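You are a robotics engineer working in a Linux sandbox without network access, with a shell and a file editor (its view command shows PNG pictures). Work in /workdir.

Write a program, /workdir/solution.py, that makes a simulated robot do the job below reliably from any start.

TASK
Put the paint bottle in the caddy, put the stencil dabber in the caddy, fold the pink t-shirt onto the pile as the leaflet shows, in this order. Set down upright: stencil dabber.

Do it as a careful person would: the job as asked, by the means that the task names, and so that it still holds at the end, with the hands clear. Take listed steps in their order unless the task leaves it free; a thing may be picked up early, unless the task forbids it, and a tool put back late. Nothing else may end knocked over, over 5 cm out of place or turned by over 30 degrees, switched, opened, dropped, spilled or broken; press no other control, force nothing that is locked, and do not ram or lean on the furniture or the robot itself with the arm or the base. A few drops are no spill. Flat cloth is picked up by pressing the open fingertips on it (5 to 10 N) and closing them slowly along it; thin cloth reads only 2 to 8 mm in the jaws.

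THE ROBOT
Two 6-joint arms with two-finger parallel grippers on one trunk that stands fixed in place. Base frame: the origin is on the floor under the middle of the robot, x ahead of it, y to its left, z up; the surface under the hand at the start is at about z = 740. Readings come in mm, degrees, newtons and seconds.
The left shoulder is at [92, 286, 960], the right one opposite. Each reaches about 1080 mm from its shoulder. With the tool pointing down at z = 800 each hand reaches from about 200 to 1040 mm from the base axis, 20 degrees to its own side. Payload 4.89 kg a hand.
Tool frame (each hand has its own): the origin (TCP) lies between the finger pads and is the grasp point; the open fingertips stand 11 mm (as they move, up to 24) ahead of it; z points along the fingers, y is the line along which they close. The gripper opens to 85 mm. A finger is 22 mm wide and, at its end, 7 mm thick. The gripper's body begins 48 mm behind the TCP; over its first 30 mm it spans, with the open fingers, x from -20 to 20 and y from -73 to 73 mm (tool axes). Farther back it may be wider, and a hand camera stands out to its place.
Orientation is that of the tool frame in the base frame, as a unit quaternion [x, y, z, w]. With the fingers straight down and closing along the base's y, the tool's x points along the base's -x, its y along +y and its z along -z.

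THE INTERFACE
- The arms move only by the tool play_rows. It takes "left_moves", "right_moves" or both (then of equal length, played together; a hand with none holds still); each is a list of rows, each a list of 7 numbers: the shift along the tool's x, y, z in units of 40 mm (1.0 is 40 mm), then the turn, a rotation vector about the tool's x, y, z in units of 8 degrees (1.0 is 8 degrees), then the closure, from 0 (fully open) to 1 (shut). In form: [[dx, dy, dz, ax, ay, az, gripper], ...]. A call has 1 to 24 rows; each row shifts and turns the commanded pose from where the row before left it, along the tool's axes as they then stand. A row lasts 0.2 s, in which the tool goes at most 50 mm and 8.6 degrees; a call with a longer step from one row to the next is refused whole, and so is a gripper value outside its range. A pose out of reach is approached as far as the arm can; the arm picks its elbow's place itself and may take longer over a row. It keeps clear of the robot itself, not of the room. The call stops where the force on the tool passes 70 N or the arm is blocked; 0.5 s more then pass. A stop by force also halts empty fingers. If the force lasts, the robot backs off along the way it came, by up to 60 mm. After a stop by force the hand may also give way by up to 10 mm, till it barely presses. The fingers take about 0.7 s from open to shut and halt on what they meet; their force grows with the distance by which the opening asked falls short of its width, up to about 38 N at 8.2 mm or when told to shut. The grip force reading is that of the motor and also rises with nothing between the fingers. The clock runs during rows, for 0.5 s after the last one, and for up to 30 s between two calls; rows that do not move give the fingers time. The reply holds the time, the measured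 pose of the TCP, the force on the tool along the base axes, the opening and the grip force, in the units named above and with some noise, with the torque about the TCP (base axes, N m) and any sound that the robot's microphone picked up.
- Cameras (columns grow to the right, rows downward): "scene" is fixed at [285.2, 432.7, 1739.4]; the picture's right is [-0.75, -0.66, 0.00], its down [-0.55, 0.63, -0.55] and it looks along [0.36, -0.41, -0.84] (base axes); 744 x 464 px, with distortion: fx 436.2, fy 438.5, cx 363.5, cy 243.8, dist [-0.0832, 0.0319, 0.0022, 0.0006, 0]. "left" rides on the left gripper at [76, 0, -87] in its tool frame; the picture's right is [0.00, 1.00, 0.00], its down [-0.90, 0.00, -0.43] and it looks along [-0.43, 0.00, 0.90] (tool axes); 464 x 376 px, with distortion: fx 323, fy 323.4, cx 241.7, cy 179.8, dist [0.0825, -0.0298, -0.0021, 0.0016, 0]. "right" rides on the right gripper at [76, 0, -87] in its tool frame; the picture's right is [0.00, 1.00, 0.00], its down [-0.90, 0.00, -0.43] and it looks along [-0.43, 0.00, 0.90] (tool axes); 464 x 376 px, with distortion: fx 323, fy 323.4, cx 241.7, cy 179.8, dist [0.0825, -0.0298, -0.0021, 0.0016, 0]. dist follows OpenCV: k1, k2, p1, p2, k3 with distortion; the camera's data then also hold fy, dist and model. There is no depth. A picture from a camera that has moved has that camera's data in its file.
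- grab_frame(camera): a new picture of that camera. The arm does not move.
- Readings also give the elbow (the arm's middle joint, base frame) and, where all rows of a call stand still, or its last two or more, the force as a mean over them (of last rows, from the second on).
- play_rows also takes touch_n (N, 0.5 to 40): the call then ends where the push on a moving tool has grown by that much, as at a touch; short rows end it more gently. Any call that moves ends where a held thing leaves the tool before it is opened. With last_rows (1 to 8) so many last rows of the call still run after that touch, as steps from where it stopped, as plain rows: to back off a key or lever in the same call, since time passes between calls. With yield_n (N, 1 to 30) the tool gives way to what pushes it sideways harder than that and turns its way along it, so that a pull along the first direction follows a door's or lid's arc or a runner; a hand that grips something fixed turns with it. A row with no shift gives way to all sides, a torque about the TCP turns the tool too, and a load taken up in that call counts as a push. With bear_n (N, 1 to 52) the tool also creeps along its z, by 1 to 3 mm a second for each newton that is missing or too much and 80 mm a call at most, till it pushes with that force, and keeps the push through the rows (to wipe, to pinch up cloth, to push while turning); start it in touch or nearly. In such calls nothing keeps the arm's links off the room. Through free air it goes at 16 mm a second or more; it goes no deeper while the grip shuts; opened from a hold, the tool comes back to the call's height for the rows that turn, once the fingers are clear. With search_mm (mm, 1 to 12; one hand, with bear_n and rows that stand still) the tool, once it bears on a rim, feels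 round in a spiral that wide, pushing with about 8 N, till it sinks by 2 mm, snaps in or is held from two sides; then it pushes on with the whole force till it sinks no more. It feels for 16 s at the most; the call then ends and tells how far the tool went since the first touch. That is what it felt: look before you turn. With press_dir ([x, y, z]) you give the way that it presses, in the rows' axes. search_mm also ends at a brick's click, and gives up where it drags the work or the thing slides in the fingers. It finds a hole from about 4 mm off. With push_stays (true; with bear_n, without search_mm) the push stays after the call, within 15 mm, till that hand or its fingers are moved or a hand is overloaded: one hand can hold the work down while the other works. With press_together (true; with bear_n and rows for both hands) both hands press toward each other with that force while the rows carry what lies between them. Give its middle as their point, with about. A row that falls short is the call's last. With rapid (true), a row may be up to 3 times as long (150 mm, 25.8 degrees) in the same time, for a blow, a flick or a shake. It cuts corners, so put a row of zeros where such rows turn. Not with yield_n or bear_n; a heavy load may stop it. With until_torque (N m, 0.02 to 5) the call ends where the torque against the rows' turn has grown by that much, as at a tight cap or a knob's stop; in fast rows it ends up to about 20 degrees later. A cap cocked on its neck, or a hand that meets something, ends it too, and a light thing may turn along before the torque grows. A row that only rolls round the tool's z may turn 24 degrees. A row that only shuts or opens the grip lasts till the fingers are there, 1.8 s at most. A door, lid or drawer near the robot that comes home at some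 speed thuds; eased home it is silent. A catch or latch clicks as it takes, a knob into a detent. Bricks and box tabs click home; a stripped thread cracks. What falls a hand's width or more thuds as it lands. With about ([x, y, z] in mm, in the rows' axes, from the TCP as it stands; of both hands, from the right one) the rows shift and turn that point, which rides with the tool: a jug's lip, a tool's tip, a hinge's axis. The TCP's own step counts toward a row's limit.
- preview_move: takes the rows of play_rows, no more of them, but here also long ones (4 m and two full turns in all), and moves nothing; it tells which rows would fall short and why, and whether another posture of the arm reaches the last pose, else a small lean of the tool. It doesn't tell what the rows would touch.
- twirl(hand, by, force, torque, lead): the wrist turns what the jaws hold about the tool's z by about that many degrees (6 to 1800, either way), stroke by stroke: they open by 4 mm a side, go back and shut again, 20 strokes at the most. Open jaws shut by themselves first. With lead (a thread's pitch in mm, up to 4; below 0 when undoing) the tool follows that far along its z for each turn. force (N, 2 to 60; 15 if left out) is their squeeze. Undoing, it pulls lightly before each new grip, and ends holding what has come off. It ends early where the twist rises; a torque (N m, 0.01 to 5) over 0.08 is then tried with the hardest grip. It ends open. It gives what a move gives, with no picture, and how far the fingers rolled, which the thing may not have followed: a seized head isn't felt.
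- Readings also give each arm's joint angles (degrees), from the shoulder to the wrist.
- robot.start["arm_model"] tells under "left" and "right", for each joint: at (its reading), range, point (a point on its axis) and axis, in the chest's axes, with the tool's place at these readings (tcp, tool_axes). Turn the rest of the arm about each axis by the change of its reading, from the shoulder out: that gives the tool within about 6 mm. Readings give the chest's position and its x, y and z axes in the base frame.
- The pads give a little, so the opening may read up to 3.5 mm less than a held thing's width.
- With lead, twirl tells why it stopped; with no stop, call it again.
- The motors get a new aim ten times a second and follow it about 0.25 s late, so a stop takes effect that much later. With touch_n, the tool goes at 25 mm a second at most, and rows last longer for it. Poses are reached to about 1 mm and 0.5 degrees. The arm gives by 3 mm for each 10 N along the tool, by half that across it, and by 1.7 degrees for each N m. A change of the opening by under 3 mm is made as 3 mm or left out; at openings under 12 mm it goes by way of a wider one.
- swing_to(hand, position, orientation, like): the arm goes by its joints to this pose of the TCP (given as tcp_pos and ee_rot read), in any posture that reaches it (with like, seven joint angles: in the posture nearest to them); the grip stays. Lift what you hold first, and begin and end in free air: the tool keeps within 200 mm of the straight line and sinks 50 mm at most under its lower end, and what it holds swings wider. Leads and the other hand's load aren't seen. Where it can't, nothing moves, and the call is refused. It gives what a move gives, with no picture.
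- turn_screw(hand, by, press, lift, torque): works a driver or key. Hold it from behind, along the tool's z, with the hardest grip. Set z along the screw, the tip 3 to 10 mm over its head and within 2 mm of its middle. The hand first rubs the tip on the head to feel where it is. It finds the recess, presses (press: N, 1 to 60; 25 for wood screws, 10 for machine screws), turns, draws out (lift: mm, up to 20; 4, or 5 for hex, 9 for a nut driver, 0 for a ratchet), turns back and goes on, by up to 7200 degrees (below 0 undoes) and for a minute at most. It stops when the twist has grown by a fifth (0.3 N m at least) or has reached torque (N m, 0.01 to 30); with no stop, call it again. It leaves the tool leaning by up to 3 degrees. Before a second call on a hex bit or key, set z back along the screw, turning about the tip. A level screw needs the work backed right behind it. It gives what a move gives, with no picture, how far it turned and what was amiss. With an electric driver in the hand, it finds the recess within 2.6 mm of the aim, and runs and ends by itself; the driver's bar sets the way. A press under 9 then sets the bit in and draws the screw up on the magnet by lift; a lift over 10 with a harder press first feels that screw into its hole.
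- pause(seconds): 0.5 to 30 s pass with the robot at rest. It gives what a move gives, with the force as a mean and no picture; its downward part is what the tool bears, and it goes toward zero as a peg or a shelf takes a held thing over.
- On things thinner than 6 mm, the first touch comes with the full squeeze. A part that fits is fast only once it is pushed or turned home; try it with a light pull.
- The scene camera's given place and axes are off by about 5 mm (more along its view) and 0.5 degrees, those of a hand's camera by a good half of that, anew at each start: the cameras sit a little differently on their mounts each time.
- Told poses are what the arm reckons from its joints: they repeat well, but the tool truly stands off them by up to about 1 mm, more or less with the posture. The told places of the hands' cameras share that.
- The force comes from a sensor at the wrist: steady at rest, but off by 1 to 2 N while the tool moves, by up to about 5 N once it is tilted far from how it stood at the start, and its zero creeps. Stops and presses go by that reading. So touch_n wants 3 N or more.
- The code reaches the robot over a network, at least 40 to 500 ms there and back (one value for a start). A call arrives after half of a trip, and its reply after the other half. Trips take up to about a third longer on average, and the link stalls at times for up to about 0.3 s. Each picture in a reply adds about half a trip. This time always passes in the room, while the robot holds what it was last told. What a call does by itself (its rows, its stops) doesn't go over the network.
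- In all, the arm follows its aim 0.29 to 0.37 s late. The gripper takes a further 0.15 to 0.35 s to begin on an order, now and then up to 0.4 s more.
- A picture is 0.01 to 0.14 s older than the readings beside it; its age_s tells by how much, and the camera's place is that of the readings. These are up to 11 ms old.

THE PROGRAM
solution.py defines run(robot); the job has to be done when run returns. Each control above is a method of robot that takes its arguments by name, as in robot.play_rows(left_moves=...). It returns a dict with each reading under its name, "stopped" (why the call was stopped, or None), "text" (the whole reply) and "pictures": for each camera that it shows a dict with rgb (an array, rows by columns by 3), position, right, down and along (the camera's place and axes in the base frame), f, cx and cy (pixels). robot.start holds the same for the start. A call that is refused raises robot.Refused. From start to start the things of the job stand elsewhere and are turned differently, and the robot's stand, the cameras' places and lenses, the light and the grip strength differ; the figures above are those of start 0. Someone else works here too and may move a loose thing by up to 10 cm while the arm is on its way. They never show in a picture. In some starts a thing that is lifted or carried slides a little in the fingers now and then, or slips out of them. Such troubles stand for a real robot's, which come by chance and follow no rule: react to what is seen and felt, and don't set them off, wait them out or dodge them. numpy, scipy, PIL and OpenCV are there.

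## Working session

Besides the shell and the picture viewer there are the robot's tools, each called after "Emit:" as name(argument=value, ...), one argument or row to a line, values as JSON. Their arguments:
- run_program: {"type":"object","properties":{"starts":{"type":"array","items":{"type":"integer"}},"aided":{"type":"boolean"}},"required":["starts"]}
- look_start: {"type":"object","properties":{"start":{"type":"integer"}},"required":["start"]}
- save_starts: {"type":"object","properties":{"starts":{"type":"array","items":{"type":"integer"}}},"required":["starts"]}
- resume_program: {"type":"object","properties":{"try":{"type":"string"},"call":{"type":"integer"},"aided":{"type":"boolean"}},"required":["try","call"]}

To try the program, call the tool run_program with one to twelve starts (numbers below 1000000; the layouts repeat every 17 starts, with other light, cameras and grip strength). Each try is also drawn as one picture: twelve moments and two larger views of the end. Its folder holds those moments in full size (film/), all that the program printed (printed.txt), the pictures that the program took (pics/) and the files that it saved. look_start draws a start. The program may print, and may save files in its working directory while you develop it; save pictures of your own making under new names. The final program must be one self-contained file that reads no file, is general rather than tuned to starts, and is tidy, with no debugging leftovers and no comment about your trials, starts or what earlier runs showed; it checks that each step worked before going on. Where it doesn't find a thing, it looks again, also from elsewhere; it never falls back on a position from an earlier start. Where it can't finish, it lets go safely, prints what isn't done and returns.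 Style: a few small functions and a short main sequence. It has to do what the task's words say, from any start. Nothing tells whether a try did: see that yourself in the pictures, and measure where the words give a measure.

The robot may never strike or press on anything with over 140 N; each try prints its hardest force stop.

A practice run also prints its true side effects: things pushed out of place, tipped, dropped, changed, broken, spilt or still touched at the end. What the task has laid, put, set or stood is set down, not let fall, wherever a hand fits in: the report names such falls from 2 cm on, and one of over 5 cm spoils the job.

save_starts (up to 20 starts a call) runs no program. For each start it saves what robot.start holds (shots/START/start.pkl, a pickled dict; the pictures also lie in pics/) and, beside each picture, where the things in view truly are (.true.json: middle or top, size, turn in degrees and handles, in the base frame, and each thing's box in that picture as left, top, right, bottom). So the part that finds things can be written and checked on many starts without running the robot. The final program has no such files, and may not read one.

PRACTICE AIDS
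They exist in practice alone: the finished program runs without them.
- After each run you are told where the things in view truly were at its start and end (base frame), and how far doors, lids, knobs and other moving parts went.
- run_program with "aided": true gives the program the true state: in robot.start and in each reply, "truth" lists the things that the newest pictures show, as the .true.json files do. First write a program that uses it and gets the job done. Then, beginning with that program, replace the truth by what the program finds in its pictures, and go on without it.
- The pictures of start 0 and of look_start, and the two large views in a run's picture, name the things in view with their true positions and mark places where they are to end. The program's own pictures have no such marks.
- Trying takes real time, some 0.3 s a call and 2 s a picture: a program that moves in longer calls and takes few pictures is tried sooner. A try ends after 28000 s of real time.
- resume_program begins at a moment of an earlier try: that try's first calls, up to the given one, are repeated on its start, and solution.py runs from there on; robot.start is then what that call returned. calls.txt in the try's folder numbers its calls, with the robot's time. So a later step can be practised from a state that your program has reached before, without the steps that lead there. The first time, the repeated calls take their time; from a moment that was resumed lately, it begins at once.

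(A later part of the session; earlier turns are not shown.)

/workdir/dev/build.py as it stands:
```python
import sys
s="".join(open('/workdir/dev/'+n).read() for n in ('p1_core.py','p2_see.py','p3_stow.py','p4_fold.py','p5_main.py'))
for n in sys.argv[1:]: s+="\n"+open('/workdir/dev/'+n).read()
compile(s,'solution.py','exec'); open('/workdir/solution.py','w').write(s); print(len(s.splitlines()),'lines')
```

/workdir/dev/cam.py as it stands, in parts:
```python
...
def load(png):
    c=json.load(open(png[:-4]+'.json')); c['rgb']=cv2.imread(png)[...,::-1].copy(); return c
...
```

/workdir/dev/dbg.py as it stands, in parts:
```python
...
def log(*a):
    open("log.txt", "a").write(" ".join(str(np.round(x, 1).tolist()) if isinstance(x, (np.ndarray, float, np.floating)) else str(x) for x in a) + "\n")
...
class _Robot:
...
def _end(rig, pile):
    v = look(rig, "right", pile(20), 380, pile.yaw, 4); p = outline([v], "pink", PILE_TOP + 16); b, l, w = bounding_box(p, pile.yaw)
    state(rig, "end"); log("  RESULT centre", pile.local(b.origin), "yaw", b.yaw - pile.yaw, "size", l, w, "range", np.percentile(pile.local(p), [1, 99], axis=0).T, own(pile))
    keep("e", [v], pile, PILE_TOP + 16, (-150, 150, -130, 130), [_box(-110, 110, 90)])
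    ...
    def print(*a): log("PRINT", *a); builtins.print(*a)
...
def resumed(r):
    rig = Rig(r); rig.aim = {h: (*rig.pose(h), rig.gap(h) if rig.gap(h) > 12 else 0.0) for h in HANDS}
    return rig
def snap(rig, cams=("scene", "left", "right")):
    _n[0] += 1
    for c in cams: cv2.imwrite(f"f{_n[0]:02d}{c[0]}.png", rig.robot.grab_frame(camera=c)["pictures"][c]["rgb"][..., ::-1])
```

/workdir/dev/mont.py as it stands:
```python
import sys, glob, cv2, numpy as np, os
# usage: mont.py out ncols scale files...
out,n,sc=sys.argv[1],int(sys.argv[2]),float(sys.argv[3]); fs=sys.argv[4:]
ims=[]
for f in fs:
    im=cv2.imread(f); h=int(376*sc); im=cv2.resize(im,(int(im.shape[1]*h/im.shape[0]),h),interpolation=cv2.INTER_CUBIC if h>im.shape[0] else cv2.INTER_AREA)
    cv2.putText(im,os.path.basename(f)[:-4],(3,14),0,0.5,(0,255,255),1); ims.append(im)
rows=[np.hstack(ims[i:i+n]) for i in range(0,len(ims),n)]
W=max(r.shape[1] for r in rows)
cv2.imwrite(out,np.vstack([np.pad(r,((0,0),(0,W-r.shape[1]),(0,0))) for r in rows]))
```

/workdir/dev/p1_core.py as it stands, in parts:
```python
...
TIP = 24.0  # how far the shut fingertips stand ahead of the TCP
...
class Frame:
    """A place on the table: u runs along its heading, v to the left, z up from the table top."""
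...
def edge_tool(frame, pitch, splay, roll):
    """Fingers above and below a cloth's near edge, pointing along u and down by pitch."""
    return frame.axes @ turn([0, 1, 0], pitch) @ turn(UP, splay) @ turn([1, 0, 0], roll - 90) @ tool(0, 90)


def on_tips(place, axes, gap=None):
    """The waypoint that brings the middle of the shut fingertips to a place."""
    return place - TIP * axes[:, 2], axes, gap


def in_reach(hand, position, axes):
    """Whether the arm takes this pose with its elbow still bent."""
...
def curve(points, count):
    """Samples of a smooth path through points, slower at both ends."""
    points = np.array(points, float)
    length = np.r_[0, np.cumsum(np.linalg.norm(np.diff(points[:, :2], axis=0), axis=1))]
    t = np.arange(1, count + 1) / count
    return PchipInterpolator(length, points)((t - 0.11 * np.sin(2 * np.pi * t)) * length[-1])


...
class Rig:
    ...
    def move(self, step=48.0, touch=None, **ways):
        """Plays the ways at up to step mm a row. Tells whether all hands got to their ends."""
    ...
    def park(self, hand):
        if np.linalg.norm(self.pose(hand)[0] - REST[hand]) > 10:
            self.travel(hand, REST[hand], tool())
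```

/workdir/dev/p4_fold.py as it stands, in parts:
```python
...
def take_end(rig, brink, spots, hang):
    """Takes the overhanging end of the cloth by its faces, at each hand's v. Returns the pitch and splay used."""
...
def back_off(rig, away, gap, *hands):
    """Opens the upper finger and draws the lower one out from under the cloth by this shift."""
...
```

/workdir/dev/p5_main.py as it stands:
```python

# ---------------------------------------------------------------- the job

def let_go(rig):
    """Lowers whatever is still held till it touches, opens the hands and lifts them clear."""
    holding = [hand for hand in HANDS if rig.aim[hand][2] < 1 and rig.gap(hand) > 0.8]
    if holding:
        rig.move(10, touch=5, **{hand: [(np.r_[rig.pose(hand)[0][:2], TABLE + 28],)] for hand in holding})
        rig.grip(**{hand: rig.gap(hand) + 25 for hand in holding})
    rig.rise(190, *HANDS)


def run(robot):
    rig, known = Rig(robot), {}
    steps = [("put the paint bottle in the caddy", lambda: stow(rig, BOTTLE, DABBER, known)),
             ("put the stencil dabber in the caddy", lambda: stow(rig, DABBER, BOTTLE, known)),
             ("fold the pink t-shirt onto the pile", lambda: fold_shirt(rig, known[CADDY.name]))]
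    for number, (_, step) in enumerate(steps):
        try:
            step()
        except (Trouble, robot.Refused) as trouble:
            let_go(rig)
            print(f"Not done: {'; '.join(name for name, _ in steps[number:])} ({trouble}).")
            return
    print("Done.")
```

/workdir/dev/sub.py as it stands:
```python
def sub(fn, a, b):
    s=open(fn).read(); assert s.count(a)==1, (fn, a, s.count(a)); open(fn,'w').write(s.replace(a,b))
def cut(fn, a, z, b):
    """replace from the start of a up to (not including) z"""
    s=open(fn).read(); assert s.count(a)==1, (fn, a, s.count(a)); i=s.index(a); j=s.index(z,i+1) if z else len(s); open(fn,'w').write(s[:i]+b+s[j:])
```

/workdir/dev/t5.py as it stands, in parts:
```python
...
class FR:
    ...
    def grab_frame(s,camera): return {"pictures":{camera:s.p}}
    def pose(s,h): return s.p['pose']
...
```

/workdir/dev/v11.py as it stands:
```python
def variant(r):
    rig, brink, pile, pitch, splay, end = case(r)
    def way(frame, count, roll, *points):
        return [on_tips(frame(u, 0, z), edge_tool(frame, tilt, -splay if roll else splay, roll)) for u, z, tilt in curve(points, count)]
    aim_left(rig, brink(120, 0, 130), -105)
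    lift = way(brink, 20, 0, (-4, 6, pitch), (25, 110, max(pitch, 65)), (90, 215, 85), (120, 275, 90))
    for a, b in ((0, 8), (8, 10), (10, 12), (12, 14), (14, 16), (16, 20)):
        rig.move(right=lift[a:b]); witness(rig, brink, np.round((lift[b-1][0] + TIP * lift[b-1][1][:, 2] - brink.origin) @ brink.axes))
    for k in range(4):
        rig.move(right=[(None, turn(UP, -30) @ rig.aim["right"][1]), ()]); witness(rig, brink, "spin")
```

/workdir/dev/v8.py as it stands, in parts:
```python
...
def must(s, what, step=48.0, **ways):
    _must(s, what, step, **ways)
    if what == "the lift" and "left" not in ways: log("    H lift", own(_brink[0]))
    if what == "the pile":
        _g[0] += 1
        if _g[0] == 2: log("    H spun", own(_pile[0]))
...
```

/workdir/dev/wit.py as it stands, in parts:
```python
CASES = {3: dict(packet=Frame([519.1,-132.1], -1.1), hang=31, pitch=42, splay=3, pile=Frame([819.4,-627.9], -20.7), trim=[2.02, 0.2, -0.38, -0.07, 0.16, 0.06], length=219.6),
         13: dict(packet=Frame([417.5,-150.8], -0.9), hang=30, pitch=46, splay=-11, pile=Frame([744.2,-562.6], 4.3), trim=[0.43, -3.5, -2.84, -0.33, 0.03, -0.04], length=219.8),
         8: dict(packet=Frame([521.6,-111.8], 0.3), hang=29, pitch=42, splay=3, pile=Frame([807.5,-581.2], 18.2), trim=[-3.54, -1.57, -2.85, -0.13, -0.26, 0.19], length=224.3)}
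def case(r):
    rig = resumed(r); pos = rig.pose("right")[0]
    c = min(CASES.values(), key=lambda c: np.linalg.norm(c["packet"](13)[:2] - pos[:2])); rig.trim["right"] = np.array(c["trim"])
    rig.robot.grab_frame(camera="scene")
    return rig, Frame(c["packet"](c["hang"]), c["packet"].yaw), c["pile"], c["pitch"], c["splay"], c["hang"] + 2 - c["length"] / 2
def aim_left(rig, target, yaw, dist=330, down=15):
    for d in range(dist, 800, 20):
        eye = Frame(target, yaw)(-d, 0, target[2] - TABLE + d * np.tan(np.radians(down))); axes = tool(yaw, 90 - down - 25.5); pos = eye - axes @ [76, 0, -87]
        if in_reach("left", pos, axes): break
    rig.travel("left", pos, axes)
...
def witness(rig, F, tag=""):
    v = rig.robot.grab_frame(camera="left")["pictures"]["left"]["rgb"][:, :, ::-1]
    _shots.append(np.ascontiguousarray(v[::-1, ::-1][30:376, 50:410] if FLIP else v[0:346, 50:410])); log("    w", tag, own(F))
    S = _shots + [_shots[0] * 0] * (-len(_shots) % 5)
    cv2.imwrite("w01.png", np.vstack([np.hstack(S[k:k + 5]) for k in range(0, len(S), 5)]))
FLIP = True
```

View /tmp/m.png

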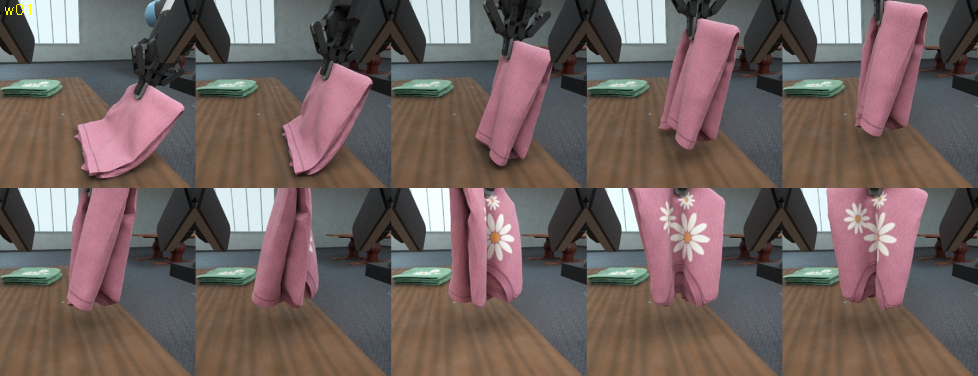

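```bash
cd /workdir
for s in 1 6 9 13 3; do echo == $s; awk '/take_end/{c++} c==1' runs/044_start$s/log.txt | head -8 | sed -e 's/, /,/g' -e 's/ t=[0-9]* real=[0-9]*//' | cut -c1-170; grep -B1 -m1 take_end runs/044_start$s/log.txt | head -1 | sed 's/, /,/g'| cut -c1-150; done; ls runs/044_start1/pics | tail -14 | grep png
```

```text
== 1
[take_end (54,3) hang 19] c207 | l [383,-34,768] F=0.8 gap=4.0 | r [385,-166,768] F=-0.5 gap=4.7
  gaps 4.0 4.7 F 0.8 -0.5
  gaps 4.0 4.7 F -0.3 -0.7
[back_off] c212 | l [627,-30,775] F=0.3 gap=4.0 | r [629,-162,776] F=-1.5 gap=4.7
  tilt 38.0
[hem] c214 | l [655,-30,930] F=-0.1 gap=29.9 | r [657,-162,931] F=-2.0 gap=29.9
  cloth [420.1,-106.1] 0.9 size 222.7 182.7 own [[212,-21,5],[211,25,4],[125,-53,15],[120,60,9],[211,-4,2]] top 43
[pat] c220 | l [432,-54,930] F=2.3 gap=21.6 | r [435,-175,930] F=-2.6 gap=21.2
  cloth [378.2,-103.0] 0.7 size 445.4 186.3 own [[3,-20,12],[4,17,10],[344,-53,16],[340,59,10],[432,-4,2]] top 20
== 6
[take_end (54,3) hang 19] c207 | l [386,-63,768] F=-0.1 gap=4.1 | r [386,-199,769] F=1.2 gap=4.4
  gaps 4.1 4.4 F -0.1 1.2
  gaps 4.1 4.4 F 0.5 -1.0
[back_off] c212 | l [629,-65,775] F=2.1 gap=4.1 | r [630,-199,777] F=-0.1 gap=4.4
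  tilt 37.9
[hem] c214 | l [642,-52,930] F=1.4 gap=30.0 | r [659,-200,930] F=-1.1 gap=30.3
  cloth [421.3,-140.0] -0.2 size 223.7 187.1 own [[214,-21,5],[209,27,4],[126,-50,15],[124,57,7],[213,-1,2]] top 47
[pat] c220 | l [434,-85,930] F=-2.4 gap=22.9 | r [434,-210,931] F=1.7 gap=22.9
  cloth [379.5,-133.5] -0.3 size 443.8 190.2 own [[2,-23,12],[4,14,10],[344,-50,16],[342,56,7],[431,-2,2]] top 22
== 9
[take_end (54,3) hang 17] c187 | l [385,-62,768] F=0.4 gap=4.3 | r [385,-189,769] F=0.5 gap=4.9
  gaps 4.3 4.9 F 0.4 0.5
  gaps 4.3 4.9 F -0.5 -0.6
[back_off] c192 | l [630,-60,775] F=-0.4 gap=4.3 | r [632,-190,776] F=1.7 gap=4.9
  tilt 37.9
[hem] c194 | l [643,-46,930] F=-1.0 gap=30.4 | r [661,-189,930] F=1.2 gap=30.1
  cloth [423.1,-129.6] 0.4 size 223.3 184.7 own [[208,-23,5],[211,26,4],[126,-61,14],[120,61,10],[212,2,2]] top 37
[pat] c200 | l [435,-77,930] F=2.2 gap=22.3 | r [437,-199,930] F=-2.3 gap=21.6
  cloth [380.6,-128.6] 0.4 size 444.0 182.0 own [[4,-18,9],[4,21,3],[342,-60,17],[338,62,11],[429,3,2]] top 20
== 13
[take_end (50,3) hang 19] c192 | l [434,-78,768] F=-0.3 gap=4.0 | r [432,-212,769] F=1.6 gap=4.0
  gaps 4.0 4.0 F -0.3 1.6
  gaps 4.0 4.0 F -0.1 0.1
[back_off] c200 | l [676,-82,780] F=2.7 gap=4.0 | r [675,-216,780] F=0.1 gap=4.4
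  tilt 51.6
[hem] c202 | l [686,-70,930] F=2.6 gap=30.0 | r [700,-216,930] F=0.0 gap=30.4
  cloth [474.3,-150.8] -1.0 size 219.7 184.7 own [[209,-20,5],[209,23,4],[123,-55,14],[121,48,10],[209,1,2]] top 39
[pat] c208 | l [488,-97,930] F=-0.7 gap=23.6 | r [486,-221,931] F=0.2 gap=23.2
  cloth [427.7,-148.2] -0.9 size 445.0 188.1 own [[9,-17,14],[3,16,11],[344,-54,16],[344,48,11],[432,1,2]] top 21
== 3
[take_end (42,3) hang 20] c183 | l [533,-64,765] F=0.6 gap=4.3 | r [531,-198,766] F=-0.2 gap=4.3
  gaps 4.3 4.3 F 0.6 -0.2
  gaps 4.3 4.3 F -0.6 -0.6
[back_off] c195 | l [771,-64,784] F=0.1 gap=4.3 | r [770,-199,784] F=0.0 gap=4.9
  tilt 67.9
[hem] c197 | l [779,-53,930] F=-0.9 gap=30.5 | r [794,-198,929] F=-0.6 gap=29.7
  cloth [576.4,-133.6] 0.1 size 218.5 187.4 own [[211,-25,5],[214,24,5],[114,-62,15],[117,60,9],[208,0,2]] top 38
[pat] c203 | l [590,-79,930] F=-3.1 gap=22.7 | r [590,-204,931] F=1.3 gap=22.7
  cloth [529.4,-133.9] -0.2 size 445.2 187.6 own [[8,-18,13],[7,26,13],[338,-61,17],[340,62,9],[433,1,2]] top 23
264_right.png
272_right.png
275_right.png
277_right.png
301_right.png
311_right.png
313_right.png
```

```bash
cd /workdir/dev; cat > v11.py <<'E'
def variant(r):
    rig, brink, pile, pitch, splay, end = case(r)
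    def way(frame, count, roll, *points):
        return [on_tips(frame(u, 0, z), edge_tool(frame, tilt, -splay if roll else splay, roll)) for u, z, tilt in curve(points, count)]
    aim_left(rig, brink(170, 0, 90), -95)
    rig.move(right=way(brink, 10, 0, (-4, 6, pitch), (15, 90, max(pitch, 62)), (50, 140, 75))); witness(rig, brink)
    for u, z, tilt in ((100, 150, 90), (140, 152, 90), (170, 152, 90), (200, 152, 90), (230, 152, 90), (260, 152, 90), (290, 150, 90), (320, 145, 90), (330, 110, 90)):
        rig.move(10, right=way(brink, 1, 0, (0, 0, 0), (u, z, tilt))); witness(rig, brink, u)
E
python3 build.py dbg.py wit.py v11.py
```

```text
1137 lines
```

Emit:
resume_program(
  try="044_start3",
  call=227,
  aided=true,
)

```text
start 3: the program ran to its end; ended at 377 s after 22 calls; force stops 0; side effects: tee is still touched; picture: runs/048_start3/film.png
truly, at the start (base frame, mm): paint bottle middle [621.0, 167.0, 782.0], turned -135.0 degrees; caddy top [819.0, 219.0, 744.0], turned -90.0 degrees; stencil dabber middle [619.0, 52.0, 768.0], turned 122.0 degrees; pink t-shirt middle [806.0, -191.0, 742.0], its own corners (two of the hem, then the upper outer ends) [[578.0, -362.0, 742.0], [571.0, -29.0, 742.0], [916.0, 64.0, 743.0], [926.0, -441.0, 743.0]], the middle of its top edge [1009.0, -187.0, 742.0], 100% lying open; caddy middle [819.0, 219.0, 757.0], turned -90.0 degrees
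truly, at the end (base frame, mm): paint bottle middle [850.0, 219.0, 786.0], turned -125.0 degrees; stencil dabber middle [788.0, 218.0, 772.0], turned 139.0 degrees; pink t-shirt middle [861.0, -139.0, 793.0], its own corners (two of the hem, then the upper outer ends) [[797.0, -168.0, 746.0], [793.0, -107.0, 745.0], [880.0, -199.0, 764.0], [865.0, -77.0, 766.0]], the middle of its top edge [774.0, -133.0, 742.0], 15% lying open; caddy middle [819.0, 219.0, 757.0], turned -90.0 degrees; leaflet middle [1153.0, -328.0, 873.0], turned -89.0 degrees
```

```bash
/workdir/dev/R 1 1.0
```

```text
runs/048_start3
    w  own [[131,-27,5],[138,23,3],[61,-59,56],[62,58,50],[130,0,2]] top 172
    w 100 own [[133,-27,4],[139,23,2],[86,-60,65],[83,58,59],[130,0,2]] top 183
    w 140 own [[133,-27,4],[141,22,2],[125,-62,69],[117,59,63],[131,0,2]] top 186
    w 170 own [[138,-26,2],[147,22,1],[153,-62,70],[147,59,64],[133,1,2]] top 186
    w 200 own [[139,-26,3],[178,19,1],[195,-61,66],[181,59,62],[134,0,2]] top 186
    w 230 own [[163,-31,6],[191,16,1],[224,-60,65],[207,58,62],[143,3,4]] top 186
    w 260 own [[197,-32,5],[203,21,1],[256,-61,65],[243,57,61],[170,5,2]] top 186
    w 290 own [[223,-32,6],[218,28,3],[286,-60,63],[270,58,60],[196,4,2]] top 183
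    w 320 own [[247,-31,6],[240,30,4],[313,-60,58],[299,58,56],[222,6,2]] top 179
    w 330 own [[248,-31,6],[242,30,5],[331,-60,24],[314,62,26],[224,4,2]] top 144
```

View /tmp/m.png

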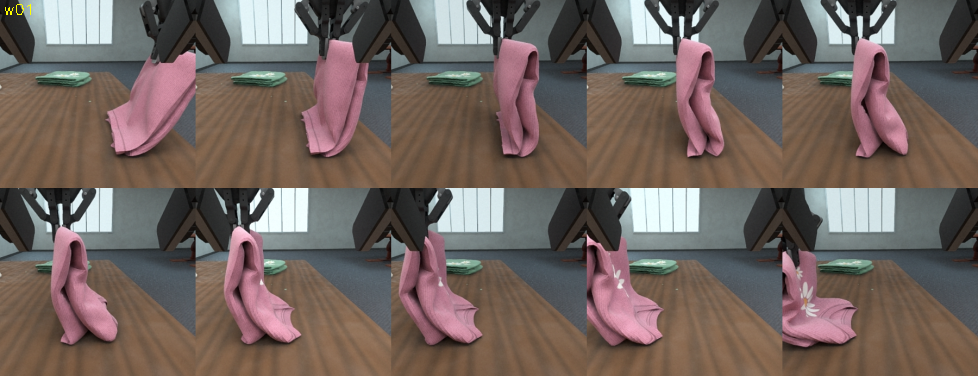

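```bash
cd /workdir/dev
python3 - <<'E'
import json,glob,numpy as np
for s in range(17):
    T={}
    for f in glob.glob(f'/workdir/shots/{s}/pics/*.true.json'):
        d=json.load(open(f)); d=d if isinstance(d,list) else d.get('things',d)
        for t in d:
            T.setdefault(t['name'],t)
    g=lambda n:[round(x) for x in T[n]['centre'][:2]] if n in T and 'centre' in T[n] else None
    print(s,g('pink t-shirt'),g('folded green t-shirt'),T.get('folded green t-shirt',{}).get('yaw'),g('leaflet'),T.get('leaflet',{}).get('size'),[n for n in T if n not in('pink t-shirt','folded green t-shirt','leaflet','caddy','paint bottle','stencil dabber')])
E
grep -h -m1 -e "^  edge" ../runs/0{41,44,37,36}_start*/log.txt | sort -u | head -20
cat > v12.py <<'E'
def edge_tools(brink, spots, pitch, splay):
    return {"right": edge_tool(brink, pitch, splay, 180)}
def variant(r):
    rig = resumed(r); pos = rig.pose("right")[0]
    c = CASES[K]; rig.trim["right"] = np.array(c["trim"]); rig.robot.grab_frame(camera="scene")
    brink, pile, end = Frame(c["packet"](c["hang"]), c["packet"].yaw), c["pile"], c["hang"] + 2 - c["length"] / 2
    pitch, splay = take_end(rig, brink, {"right": 0}, c["hang"])
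    tow(rig, brink, pile, pitch, splay, end)
K = 3
def tow(rig, brink, pile, pitch, splay, end):
    def way(count, *knots):
        return [on_tips(np.array([x, y, z]), edge_tool(Frame((0, 0), yaw), tilt, splay, 180)) for x, y, z, yaw, tilt in curve([(*place, yaw, tilt) for place, yaw, tilt in knots], count)]
    def show(w, *cuts):
        for a, b in zip((0,) + cuts, cuts):
            rig.must("x", right=w[a:b]); witness(rig, pile, np.round((w[b-1][0] + TIP * w[b-1][1][:, 2] - pile.origin) @ pile.axes))
    b, p = brink.yaw, pile.yaw + 180
    top = next((tilt for tilt in range(90, 135, 3) if in_reach("right", *on_tips(pile(195, 0, 160), edge_tool(Frame((0, 0), p), tilt, splay, 180)))), 135)
    log("top", top)
    rig.must("the lift", right=[on_tips(brink(u, 0, z), edge_tool(brink, tilt, splay, 180)) for u, z, tilt in curve([(-4, 6, pitch), (15, 90, max(pitch, 62)), (50, 140, 78)], 10)])
    aim_left(rig, pile(0, 0, 80), pile.yaw - 90, 450)
    show(way(60, (brink(50, 0, 140), b, 78), (brink(65, -45, 143), b + 45, 83), (brink(95, -110, 145), b + 85, 85), (pile(-200, 80, 145), p - 85, 85), (pile(-160, 5, 145), p - 42, 85),
             (pile(-90, -6, 150), p - 8, 85), (pile(0, 0, 165), p, 90), (pile(140, 0, 172), p, (90 + top) / 2 + 4), (pile(195, 0, 142), p, top)), 14, 28, 34, 40, 48, 53, 60)
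    show(way(26, (pile(195, 0, 142), p, top), (pile(130, 0, 152), p, max(top, 100)), (pile(70, 0, 168), p, max(top, 108)), (pile(15, 0, 165), p, max(top, 118)), (pile(-35, 0, 120), p, 130), (pile(end + 18, 0, 72), p, 136), (pile(end, 0, 57), p, 140)), 8, 11, 14, 17, 26)
    rig.move(4, right=[(rig.aim["right"][0] + 12 * pile.axes[:, 0],), ()]); witness(rig, pile)
    back_off(rig, pile(-36, 0, 26) - pile(), 26, "right"); witness(rig, pile); rig.park("left")
    _end(rig, pile)
E
python3 - <<'E'
from sub import *
sub('wit.py',"np.ascontiguousarray(v[::-1, ::-1][30:376, 50:410] if FLIP else v[0:346, 50:410])","cv2.resize(v[::-1, ::-1][CROP[0]:CROP[1], CROP[2]:CROP[3]], None, fx=CROP[4], fy=CROP[4], interpolation=cv2.INTER_CUBIC)")
sub('wit.py',"FLIP = True","CROP = (100, 280, 100, 350, 1.5)")
E
python3 build.py dbg.py wit.py v12.py
```

```text
0 [752, -125] None None None None []
1 [654, -85] [578, -447] -70.0 None None []
2 [775, -293] None None None None []
3 [806, -191] None None None None []
4 [810, -83] None None None None []
5 [776, -230] [760, -617] -69.0 None None []
6 [704, -145] None None None None []
7 [754, -140] None None None None []
8 [850, -121] None None None None []
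9 [637, -120] None None None None []
10 [776, -130] None None None None []
11 [798, -126] None None None None []
12 [807, -239] None None None None []
13 [740, -184] None None None None []
14 [775, -248] None None None None []
15 [776, -230] None None None None []
16 [840, -117] [817, -545] -80.0 None None []
  edge [397.8, -77.8] -0.0
  edge [397.8, -78.0] -0.0
  edge [397.9, -78.1] 0.0
  edge [398.5, -124.6] -0.3
  edge [398.6, -124.6] -0.2
  edge [398.6, -124.7] -0.2
  edge [399.0, -148.6] -0.1
  edge [399.1, -148.7] -0.1
  edge [447.7, -169.5] -0.1
  edge [447.7, -170.0] -0.0
  edge [498.4, -151.2] -0.1
  edge [498.4, -151.4] -0.1
  edge [498.5, -151.3] -0.1
  edge [499.1, -230.3] 0.0
  edge [499.2, -229.9] -0.0
  edge [499.3, -303.9] 0.1
  edge [499.5, -230.1] -0.0
  edge [499.5, -230.4] -0.0
  edge [499.6, -303.8] 0.1
  edge [500.1, -229.5] -0.1
1155 lines
```

Emit:
resume_program(
  try="044_start3",
  call=221,
  aided=true,
)

```text
start 3: the program ran to its end; ended at 355 s after 7 calls; force stops 0; side effects: tee is still touched; picture: runs/049_start3/film.png
truly, at the start (base frame, mm): paint bottle middle [621.0, 167.0, 782.0], turned -135.0 degrees; caddy top [819.0, 219.0, 744.0], turned -90.0 degrees; stencil dabber middle [619.0, 52.0, 768.0], turned 122.0 degrees; pink t-shirt middle [806.0, -191.0, 742.0], its own corners (two of the hem, then the upper outer ends) [[578.0, -362.0, 742.0], [571.0, -29.0, 742.0], [916.0, 64.0, 743.0], [926.0, -441.0, 743.0]], the middle of its top edge [1009.0, -187.0, 742.0], 100% lying open; caddy middle [819.0, 219.0, 757.0], turned -90.0 degrees
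truly, at the end (base frame, mm): paint bottle middle [850.0, 219.0, 786.0], turned -125.0 degrees; caddy top [819.0, 219.0, 744.0], turned -90.0 degrees; stencil dabber middle [788.0, 218.0, 772.0], turned 139.0 degrees; pink t-shirt middle [613.0, -135.0, 751.0], its own corners (two of the hem, then the upper outer ends) [[721.0, -161.0, 745.0], [727.0, -110.0, 744.0], [627.0, -195.0, 756.0], [631.0, -74.0, 748.0]], the middle of its top edge [722.0, -134.0, 742.0], 26% lying open
CRASH
```

```bash
/workdir/dev/R 1 1.0
```

```text
runs/049_start3
[take_end (42,3) hang 31] c7 t=355 real=479 r [532,-134,767] F=0.7 gap=4.9
Traceback (most recent call last):
  File "solution.py",line 1063,in run
    variant(r) if "variant" in globals() else _run(r)
    ~~~~~~~^^^
  File "solution.py",line 1137,in variant
    tow(rig,brink,pile,pitch,splay,end)
    ~~~^^^^^^^^^^^^^^^^^^^^^^^^^^^^^^^^^^^^^
  File "solution.py",line 1146,in tow
    top = next((tilt for tilt in range(90,135,3) if in_reach("right",*on_tips(pile(195,0,160),edge_tool(Frame((0,0),p),tilt,splay,180)))),135)
  File "solution.py",line 1146,in <genexpr>
    top = next((tilt for tilt in range(90,135,3) if in_reach("right",*on_tips(pile(195,0,160),edge_tool(Frame((0,0),p),tilt,splay,180)))),135)
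                                                      ~~~~~~~~^^^^^^^^^^^^^^^^^^^^^^^^^^^^^^^^^^^^^^^^^^^^^^^^^^^^^^^^^^^^^^^^^^^^^^^^^^^^^^^^^^^^^
TypeError: in_reach() takes 3 positional arguments but 4 were given
Traceback (most recent call last):
  File "/workdir/dev/mont.py", line 9, in <module>
    W=max(r.shape[1] for r in rows)
ValueError: max() iterable argument is empty
```

View /tmp/m.png

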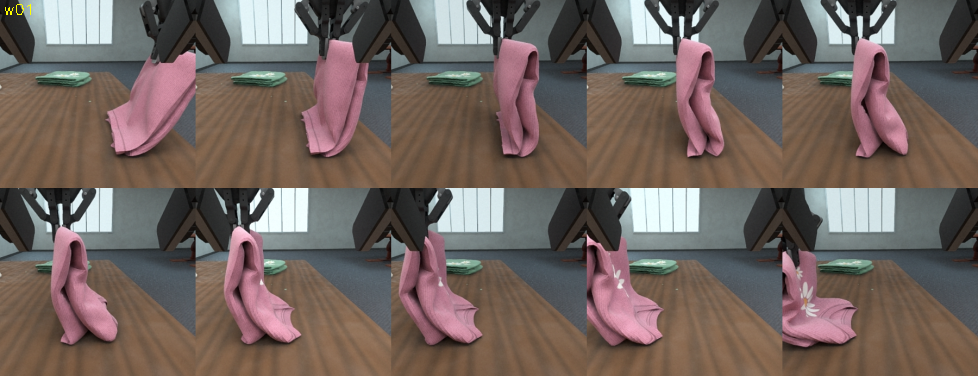

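```bash
cd /workdir/dev; sed -i 's/edge_tool(Frame((0, 0), p), tilt, splay, 180)))), 135)/edge_tool(Frame((0, 0), p), tilt, splay, 180))[:2])), 135)/' v12.py; python3 build.py dbg.py wit.py v12.py; python3 - <<'E'
import glob,re,pickle,numpy as np
R={}
for d in sorted(glob.glob('/workdir/runs/0[234]*_start*')):
    s=int(d.split('start')[-1])%17
    try: L=open(d+'/log.txt').read().splitlines()
    except: continue
    e=[l for l in L if l.startswith('  edge')]; p=[l for l in L if l.startswith('  pile')]; c=[l for l in L if l.startswith('  cloth')]
    if e and p and c: R[s]=(d,e[0],p[-1],c[-1])
for s in sorted(R):
    d,e,p,c=R[s]; f=lambda l:[float(x) for x in re.findall(r'-?\d+\.\d',l)[:3]]
    e,p,c=f(e),f(p),f(c); lf=None
    try:
        for t in pickle.load(open(d+'/store.pkl','rb'))[-1]['truth']:
            if t['name']=='leaflet': lf=(t['centre'],t.get('size'))
    except Exception as x: pass
    print(s,'edge',round(e[0]),'packet y',round(c[1]),'pile',[round(x) for x in p],'dx',round(p[0]-e[0]),'radial',round(np.hypot(p[0]-60,p[1]+420)),lf)
E
```

```text
1155 lines
0 edge 499 packet y -141 pile [690, -557, 30] dx 191 radial 645 ([1118.0, -249.0, 873.0], [420.0, 193.0, 265.0])
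1 edge 398 packet y -106 pile [576, -448, 21] dx 179 radial 517 ([1053.0, -221.0, 873.0], [420.0, 193.0, 265.0])
2 edge 500 packet y -140 pile [690, -670, 14] dx 190 radial 677 ([1109.0, -327.0, 873.0], [420.0, 193.0, 265.0])
3 edge 550 packet y -132 pile [819, -628, -21] dx 269 radial 787 ([1153.0, -328.0, 873.0], [420.0, 193.0, 265.0])
4 edge 549 packet y -115 pile [801, -537, -13] dx 252 radial 750 ([1189.0, -259.0, 873.0], [420.0, 193.0, 265.0])
5 edge 500 packet y -133 pile [759, -617, 21] dx 259 radial 726 ([1166.0, -305.0, 873.0], [420.0, 193.0, 265.0])
6 edge 399 packet y -141 pile [672, -561, 7] dx 272 radial 628 ([1055.0, -284.0, 873.0], [420.0, 193.0, 265.0])
7 edge 498 packet y -130 pile [741, -526, -2] dx 242 radial 689 ([1128.0, -142.0, 873.0], [420.0, 193.0, 265.0])
8 edge 551 packet y -112 pile [808, -581, 18] dx 257 radial 765 ([1200.0, -247.0, 873.0], [420.0, 193.0, 265.0])
9 edge 399 packet y -128 pile [638, -524, -10] dx 240 radial 588 ([1045.0, -121.0, 873.0], [420.0, 193.0, 265.0])
10 edge 500 packet y -135 pile [795, -554, 14] dx 295 radial 747 ([1158.0, -127.0, 873.0], [420.0, 193.0, 265.0])
11 edge 501 packet y -122 pile [674, -524, 16] dx 172 radial 622 ([1154.0, -78.0, 873.0], [420.0, 193.0, 265.0])
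12 edge 549 packet y -133 pile [759, -680, -18] dx 209 radial 746 ([1222.0, -263.0, 873.0], [420.0, 193.0, 265.0])
13 edge 448 packet y -151 pile [744, -563, 4] dx 297 radial 699 ([1087.0, -252.0, 873.0], [420.0, 193.0, 265.0])
14 edge 500 packet y -137 pile [748, -682, 2] dx 248 radial 737 ([1149.0, -259.0, 873.0], [420.0, 193.0, 265.0])
15 edge 499 packet y -132 pile [723, -678, -13] dx 224 radial 711 ([1134.0, -242.0, 873.0], [420.0, 193.0, 265.0])
16 edge 551 packet y -119 pile [815, -546, 10] dx 264 radial 765 ([1186.0, -118.0, 873.0], [420.0, 193.0, 265.0])
```

Emit:
resume_program(
  try="044_start3",
  call=221,
  aided=true,
)

```text
start 3: the program ran to its end; ended at 410 s after 43 calls; force stops 0; side effects: none; picture: runs/050_start3/film.png
truly, at the start (base frame, mm): paint bottle middle [621.0, 167.0, 782.0], turned -135.0 degrees; caddy top [819.0, 219.0, 744.0], turned -90.0 degrees; stencil dabber middle [619.0, 52.0, 768.0], turned 122.0 degrees; pink t-shirt middle [806.0, -191.0, 742.0], its own corners (two of the hem, then the upper outer ends) [[578.0, -362.0, 742.0], [571.0, -29.0, 742.0], [916.0, 64.0, 743.0], [926.0, -441.0, 743.0]], the middle of its top edge [1009.0, -187.0, 742.0], 100% lying open; caddy middle [819.0, 219.0, 757.0], turned -90.0 degrees
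truly, at the end (base frame, mm): pink t-shirt middle [810.0, -622.0, 796.0], its own corners (two of the hem, then the upper outer ends) [[896.0, -627.0, 783.0], [876.0, -671.0, 783.0], [848.0, -569.0, 791.0], [811.0, -689.0, 796.0]], the middle of its top edge [893.0, -659.0, 787.0], 24% lying open; folded green t-shirt middle [823.0, -629.0, 771.0], turned -111.0 degrees; folded green t-shirt middle [817.0, -633.0, 750.0], turned -114.0 degrees
```

```bash
/workdir/dev/R 1 1.0
```

```text
runs/050_start3
[take_end (42,3) hang 31] c7 t=355 real=24 r [533,-133,767] F=0.4 gap=4.9
top 111
  !! call 9 None ['left hand out of reach,approached as far as the arm can: row 13 (row 13: joint 3 at its end (1 is at the shoulder); short by 36.0 mm and 6.0 degrees)'] [908.0,93.0,1039.0] [595.0,-1
  !! call 11 None ['left hand out of reach,approached as far as the arm can: row 10 (row 10: joint 3 at its end (1 is at the shoulder); short by 35.0 mm and 6.0 degrees)'] [908.0,92.0,1038.0] [595.0,-
    w [-312.0,312.0,145.0] own [[-289,372,4],[-338,381,2],[-258,310,58],[-373,312,58],[-316,371,2]] top 180
    w [-201.0,83.0,145.0] own [[-182,149,5],[-233,154,2],[-145,88,58],[-260,80,57],[-210,146,2]] top 180
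    w [-118.0,-6.0,148.0] own [[-174,39,4],[-195,-5,2],[-107,53,63],[-139,-60,60],[-181,13,2]] top 183
    w [5.0,0.0,165.0] own [[-93,26,46],[-97,-25,44],[-17,61,83],[-11,-60,81],[-89,-4,43]] top 200
    w [119.0,0.0,172.0] own [[26,26,46],[23,-25,44],[100,60,89],[105,-60,88],[32,-3,43]] top 205
    w [161.0,0.0,166.0] own [[62,27,46],[60,-23,44],[138,62,87],[145,-59,84],[68,-2,43]] top 200
    w [195.0,0.0,142.0] own [[79,28,46],[76,-24,44],[163,62,67],[170,-59,63],[84,-2,43]] top 174
    w [139.0,0.0,150.0] own [[78,28,45],[74,-24,43],[149,61,68],[157,-58,66],[84,-2,43]] top 184
    w [94.0,0.0,164.0] own [[74,28,44],[70,-22,43],[119,62,85],[134,-59,84],[84,-2,43]] top 197
    w [41.0,-0.0,167.0] own [[72,27,43],[68,-20,43],[74,61,92],[91,-56,93],[84,-2,43]] top 201
    w [-7.0,-0.0,153.0] own [[71,28,43],[68,-20,43],[27,59,77],[48,-56,82],[84,-2,43]] top 184
    w [-77.0,-0.0,57.0] own [[71,28,43],[68,-20,43],[5,65,51],[12,-59,56],[80,-3,46]] top 82
    w  own [[71,28,43],[68,-20,43],[6,65,51],[15,-60,56],[80,-3,46]] top 83
[back_off] c37 t=398 real=295 r [742,-597,812] F=-1.5 gap=4.1
  tilt 40.0
    w  own [[71,28,43],[68,-20,43],[6,65,51],[14,-60,56],[80,-3,47]] top 80
[end] c43 t=410 real=315 r [813,-625,1018] F=-0.2 gap=85.3
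  RESULT centre [-9.9,3.0] yaw -0.6 size 203.8 184.1 range [[-111.8,91.5],[-89.3,95.3]] own [[71,28,43],[68,-20,43],[6,65,51],[14,-60,56],[80,-3,47]] top 80
```

View /tmp/m.png

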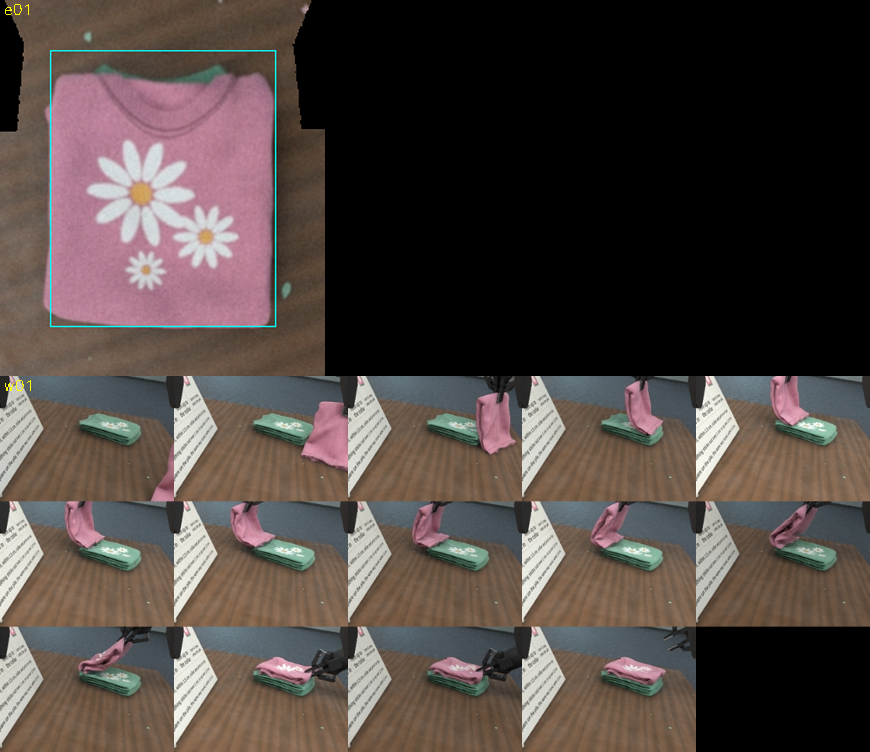

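```bash
cd /workdir/dev
python3 - <<'E'
from sub import *
cut('v12.py',"    top = next(","    rig.must(\"the lift\"","    top = 126\n")
cut('v12.py',"    aim_left(","    rig.move(4, right","""    aim_left(rig, pile(60, 0, 80), pile.yaw - 70, 520)
    show(way(60, (brink(50, 0, 140), b, 78), (brink(65, -45, 143), b + 45, 83), (brink(110, -110, 145), b + 95, 85), (pile(-30, 150, 148), p - 82, 85), (pile(-20, 10, 165), p - 82, 85),
             (pile(10, -32, 172), p - 50, 87), (pile(60, -15, 172), p - 8, 92), (pile(130, 0, 174), p, 106), (pile(205, 0, 174), p, top)), 30, 38, 44, 50, 54, 60)
    show(way(26, (pile(205, 0, 174), p, top), (pile(150, 0, 160), p, 116), (pile(75, 0, 168), p, 112), (pile(15, 0, 165), p, 118), (pile(-35, 0, 120), p, 130), (pile(end + 18, 0, 72), p, 136), (pile(end, 0, 57), p, 140)), 7, 10, 13, 16, 19, 26)
""")
sub('wit.py',"CROP = (100, 280, 100, 350, 1.5)","CROP = (110, 250, 130, 310, 2.2)")
sub('wit.py',"if in_reach(\"left\", pos, axes): break","if in_reach(\"left\", pos + [25, -25, 0], axes): break")
E
python3 build.py dbg.py wit.py v12.py
```

```text
1154 lines
```

Emit:
resume_program(
  try="044_start3",
  call=221,
  aided=true,
)

```text
start 3: the program ran to its end; ended at 404 s after 42 calls; force stops 0; side effects: none; picture: runs/051_start3/film.png
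truly, at the start (base frame, mm): paint bottle middle [621.0, 167.0, 782.0], turned -135.0 degrees; caddy top [819.0, 219.0, 744.0], turned -90.0 degrees; stencil dabber middle [619.0, 52.0, 768.0], turned 122.0 degrees; pink t-shirt middle [806.0, -191.0, 742.0], its own corners (two of the hem, then the upper outer ends) [[578.0, -362.0, 742.0], [571.0, -29.0, 742.0], [916.0, 64.0, 743.0], [926.0, -441.0, 743.0]], the middle of its top edge [1009.0, -187.0, 742.0], 100% lying open; caddy middle [819.0, 219.0, 757.0], turned -90.0 degrees
truly, at the end (base frame, mm): pink t-shirt middle [815.0, -624.0, 797.0], its own corners (two of the hem, then the upper outer ends) [[941.0, -616.0, 790.0], [906.0, -684.0, 803.0], [850.0, -573.0, 791.0], [813.0, -689.0, 803.0]], the middle of its top edge [918.0, -661.0, 807.0], 25% lying open; folded green t-shirt middle [823.0, -629.0, 771.0], turned -111.0 degrees; folded green t-shirt middle [817.0, -633.0, 750.0], turned -114.0 degrees
```

```bash
/workdir/dev/R 1 1.0
```

```text
runs/051_start3
[take_end (42,3) hang 31] c7 t=355 real=24 r [532,-134,767] F=0.7 gap=4.9
    w [-36.0,163.0,148.0] own [[-24,229,4],[-75,227,2],[19,174,60],[-92,153,60],[-50,222,2]] top 183
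    w [-10.0,-10.0,168.0] own [[-12,92,45],[-63,81,44],[41,26,86],[-73,-9,83],[-39,79,43]] top 203
    w [78.0,-10.0,172.0] own [[3,42,46],[-18,-5,44],[83,49,88],[47,-65,89],[-2,13,43]] top 208
    w [146.0,2.0,174.0] own [[64,33,46],[58,-18,43],[137,62,91],[135,-57,91],[68,4,43]] top 208
    w [176.0,2.0,174.0] own [[97,34,46],[89,-17,44],[169,63,90],[166,-57,90],[100,6,43]] top 206
    w [205.0,0.0,174.0] own [[176,28,2],[187,1,2],[228,56,87],[223,-52,84],[202,9,2]] top 204
    w [160.0,0.0,161.0] own [[175,28,2],[186,0,2],[192,54,76],[190,-53,73],[203,8,2]] top 192
    w [117.0,-0.0,163.0] own [[161,30,2],[172,-7,2],[149,53,77],[145,-52,75],[195,-1,2]] top 196
    w [64.0,-0.0,168.0] own [[150,59,3],[159,-21,15],[98,57,86],[108,-55,88],[160,-1,15]] top 202
    w [11.0,-0.0,164.0] own [[135,60,27],[140,-26,48],[62,58,92],[65,-56,91],[142,-2,39]] top 197
    w [-32.0,0.0,124.0] own [[123,61,48],[120,-27,60],[26,57,57],[36,-57,67],[128,-2,54]] top 153
    w [-77.0,-0.0,57.0] own [[110,54,50],[99,-20,66],[8,62,51],[13,-57,63],[102,2,71]] top 83
    w  own [[110,54,50],[101,-22,63],[9,62,50],[16,-59,63],[104,4,68]] top 83
[back_off] c36 t=392 real=292 r [742,-598,812] F=-0.9 gap=4.3
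  tilt 40.2
    w  own [[110,54,50],[101,-22,63],[9,62,51],[16,-59,63],[104,4,67]] top 81
[end] c42 t=404 real=314 r [813,-625,1018] F=0.0 gap=85.3
  RESULT centre [3.4,3.4] yaw 1.0 size 220.4 183.8 range [[-107.1,112.2],[-88.8,93.4]] own [[110,54,50],[101,-22,63],[9,62,51],[16,-59,63],[104,4,67]] top 81
```

View /tmp/m.png

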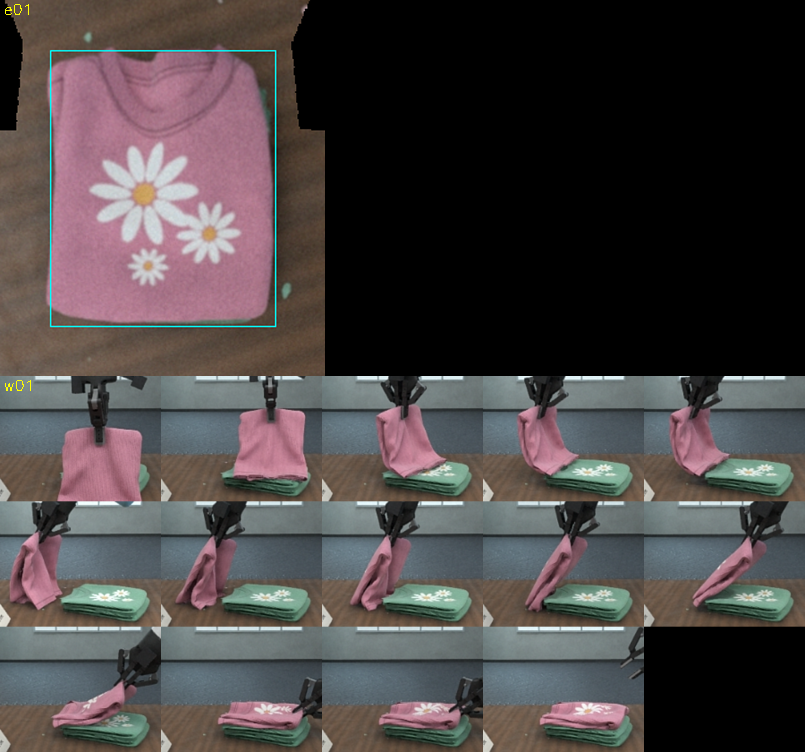

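```bash
cd /workdir/dev
python3 - <<'E'
from sub import *
cut('v12.py',"    aim_left(","    rig.move(4, right","""    aim_left(rig, pile(60, 0, 80), pile.yaw - 70, 520)
    show(way(54, (brink(50, 0, 140), b, 78), (brink(65, -45, 143), b + 45, 83), (brink(110, -110, 145), b + 95, 85), (pile(-30, 150, 148), p - 82, 85), (pile(-20, 10, 165), p - 82, 85),
             (pile(10, -36, 172), p - 50, 87), (pile(60, -22, 172), p - 4, 92), (pile(140, -2, 174), p, 108)), 54)
    snap(rig, ("right",))
    for u in (170, 178, 186):
        rig.move(4, right=way(1, (pile(0), 0, 0), (pile(u, 0, 174), p, 116))); witness(rig, pile, u)
    snap(rig, ("right",))
    show(way(30, (pile(186, 0, 174), p, 116), (pile(130, 0, 186), p, 112), (pile(60, 0, 193), p, 112), (pile(10, 0, 186), p, 118), (pile(-35, 0, 135), p, 130), (pile(end + 14, 0, 74), p, 136), (pile(end, 0, 57), p, 140)), 8, 11, 14, 17, 20, 23, 30)
""")
sub('v12.py',"12 * pile.axes[:, 0]","4 * pile.axes[:, 0]")
E
python3 build.py dbg.py wit.py v12.py
```

```text
1158 lines
```

Emit:
resume_program(
  try="044_start3",
  call=221,
  aided=true,
)

```text
start 3: the program ran to its end; ended at 406 s after 43 calls; force stops 0; side effects: none; picture: runs/052_start3/film.png
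truly, at the start (base frame, mm): paint bottle middle [621.0, 167.0, 782.0], turned -135.0 degrees; caddy top [819.0, 219.0, 744.0], turned -90.0 degrees; stencil dabber middle [619.0, 52.0, 768.0], turned 122.0 degrees; pink t-shirt middle [806.0, -191.0, 742.0], its own corners (two of the hem, then the upper outer ends) [[578.0, -362.0, 742.0], [571.0, -29.0, 742.0], [916.0, 64.0, 743.0], [926.0, -441.0, 743.0]], the middle of its top edge [1009.0, -187.0, 742.0], 100% lying open; caddy middle [819.0, 219.0, 757.0], turned -90.0 degrees
truly, at the end (base frame, mm): pink t-shirt middle [813.0, -624.0, 798.0], its own corners (two of the hem, then the upper outer ends) [[939.0, -623.0, 788.0], [902.0, -692.0, 788.0], [849.0, -575.0, 799.0], [811.0, -689.0, 802.0]], the middle of its top edge [914.0, -666.0, 785.0], 25% lying open; folded green t-shirt middle [823.0, -629.0, 771.0], turned -111.0 degrees; folded green t-shirt middle [817.0, -633.0, 750.0], turned -114.0 degrees
```

```bash
/workdir/dev/R 1 1.0; cd /workdir; d=$(ls -d runs/* | tail -1); python3 dev/mont.py /tmp/a.png 3 1.0 $d/e0*.png $d/f0*.png; python3 - <<E
import cv2,numpy as np
a=cv2.imread('/tmp/a.png'); w=cv2.imread('$d/w01.png'); a=np.pad(a,((0,0),(0,w.shape[1]-a.shape[1]),(0,0))); cv2.imwrite('/tmp/m.png',np.vstack([a,w]))
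E
```

```text
runs/052_start3
[take_end (42,3) hang 31] c7 t=355 real=22 r [533,-133,767] F=0.4 gap=4.9
    w [140.0,-2.0,174.0] own [[54,30,46],[50,-20,44],[127,61,91],[128,-60,90],[59,2,43]] top 208
    w 170 own [[87,32,46],[82,-19,44],[160,61,90],[161,-58,89],[91,2,43]] top 206
    w 178 own [[101,33,46],[94,-18,44],[172,62,90],[171,-58,90],[104,3,43]] top 207
    w 186 own [[161,30,2],[175,-5,2],[208,57,87],[205,-55,85],[192,2,2]] top 206
    w [145.0,0.0,184.0] own [[161,29,2],[166,-18,3],[168,55,97],[164,-53,93],[171,-2,8]] top 217
    w [111.0,-0.0,189.0] own [[156,34,3],[155,-19,12],[134,55,102],[128,-52,98],[150,-3,15]] top 222
    w [69.0,0.0,193.0] own [[145,37,20],[147,-28,31],[98,53,107],[97,-54,106],[140,-10,28]] top 226
    w [25.0,0.0,189.0] own [[130,44,36],[119,-34,43],[66,55,110],[57,-55,104],[120,-6,36]] top 222
    w [-14.0,0.0,165.0] own [[118,46,45],[104,-35,47],[36,54,91],[26,-56,84],[113,-7,43]] top 195
    w [-44.0,0.0,116.0] own [[116,46,49],[102,-33,49],[22,59,63],[15,-56,61],[111,-6,46]] top 143
    w [-77.0,-0.0,57.0] own [[109,47,49],[100,-30,49],[8,61,60],[12,-60,63],[102,-2,46]] top 81
    w  own [[109,47,48],[100,-31,48],[9,60,59],[14,-60,62],[102,-2,45]] top 82
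[back_off] c37 t=395 real=249 r [735,-594,813] F=-1.5 gap=4.1
  tilt 40.0
    w  own [[110,47,48],[100,-31,48],[9,60,59],[14,-60,62],[102,-2,45]] top 83
[end] c43 t=406 real=269 r [812,-626,1018] F=0.2 gap=85.3
  RESULT centre [0.2,-0.4] yaw -0.8 size 223.5 174.8 range [[-111.6,110.3],[-87.5,86.8]] own [[110,47,48],[100,-31,48],[9,60,59],[14,-60,62],[102,-2,45]] top 83
```

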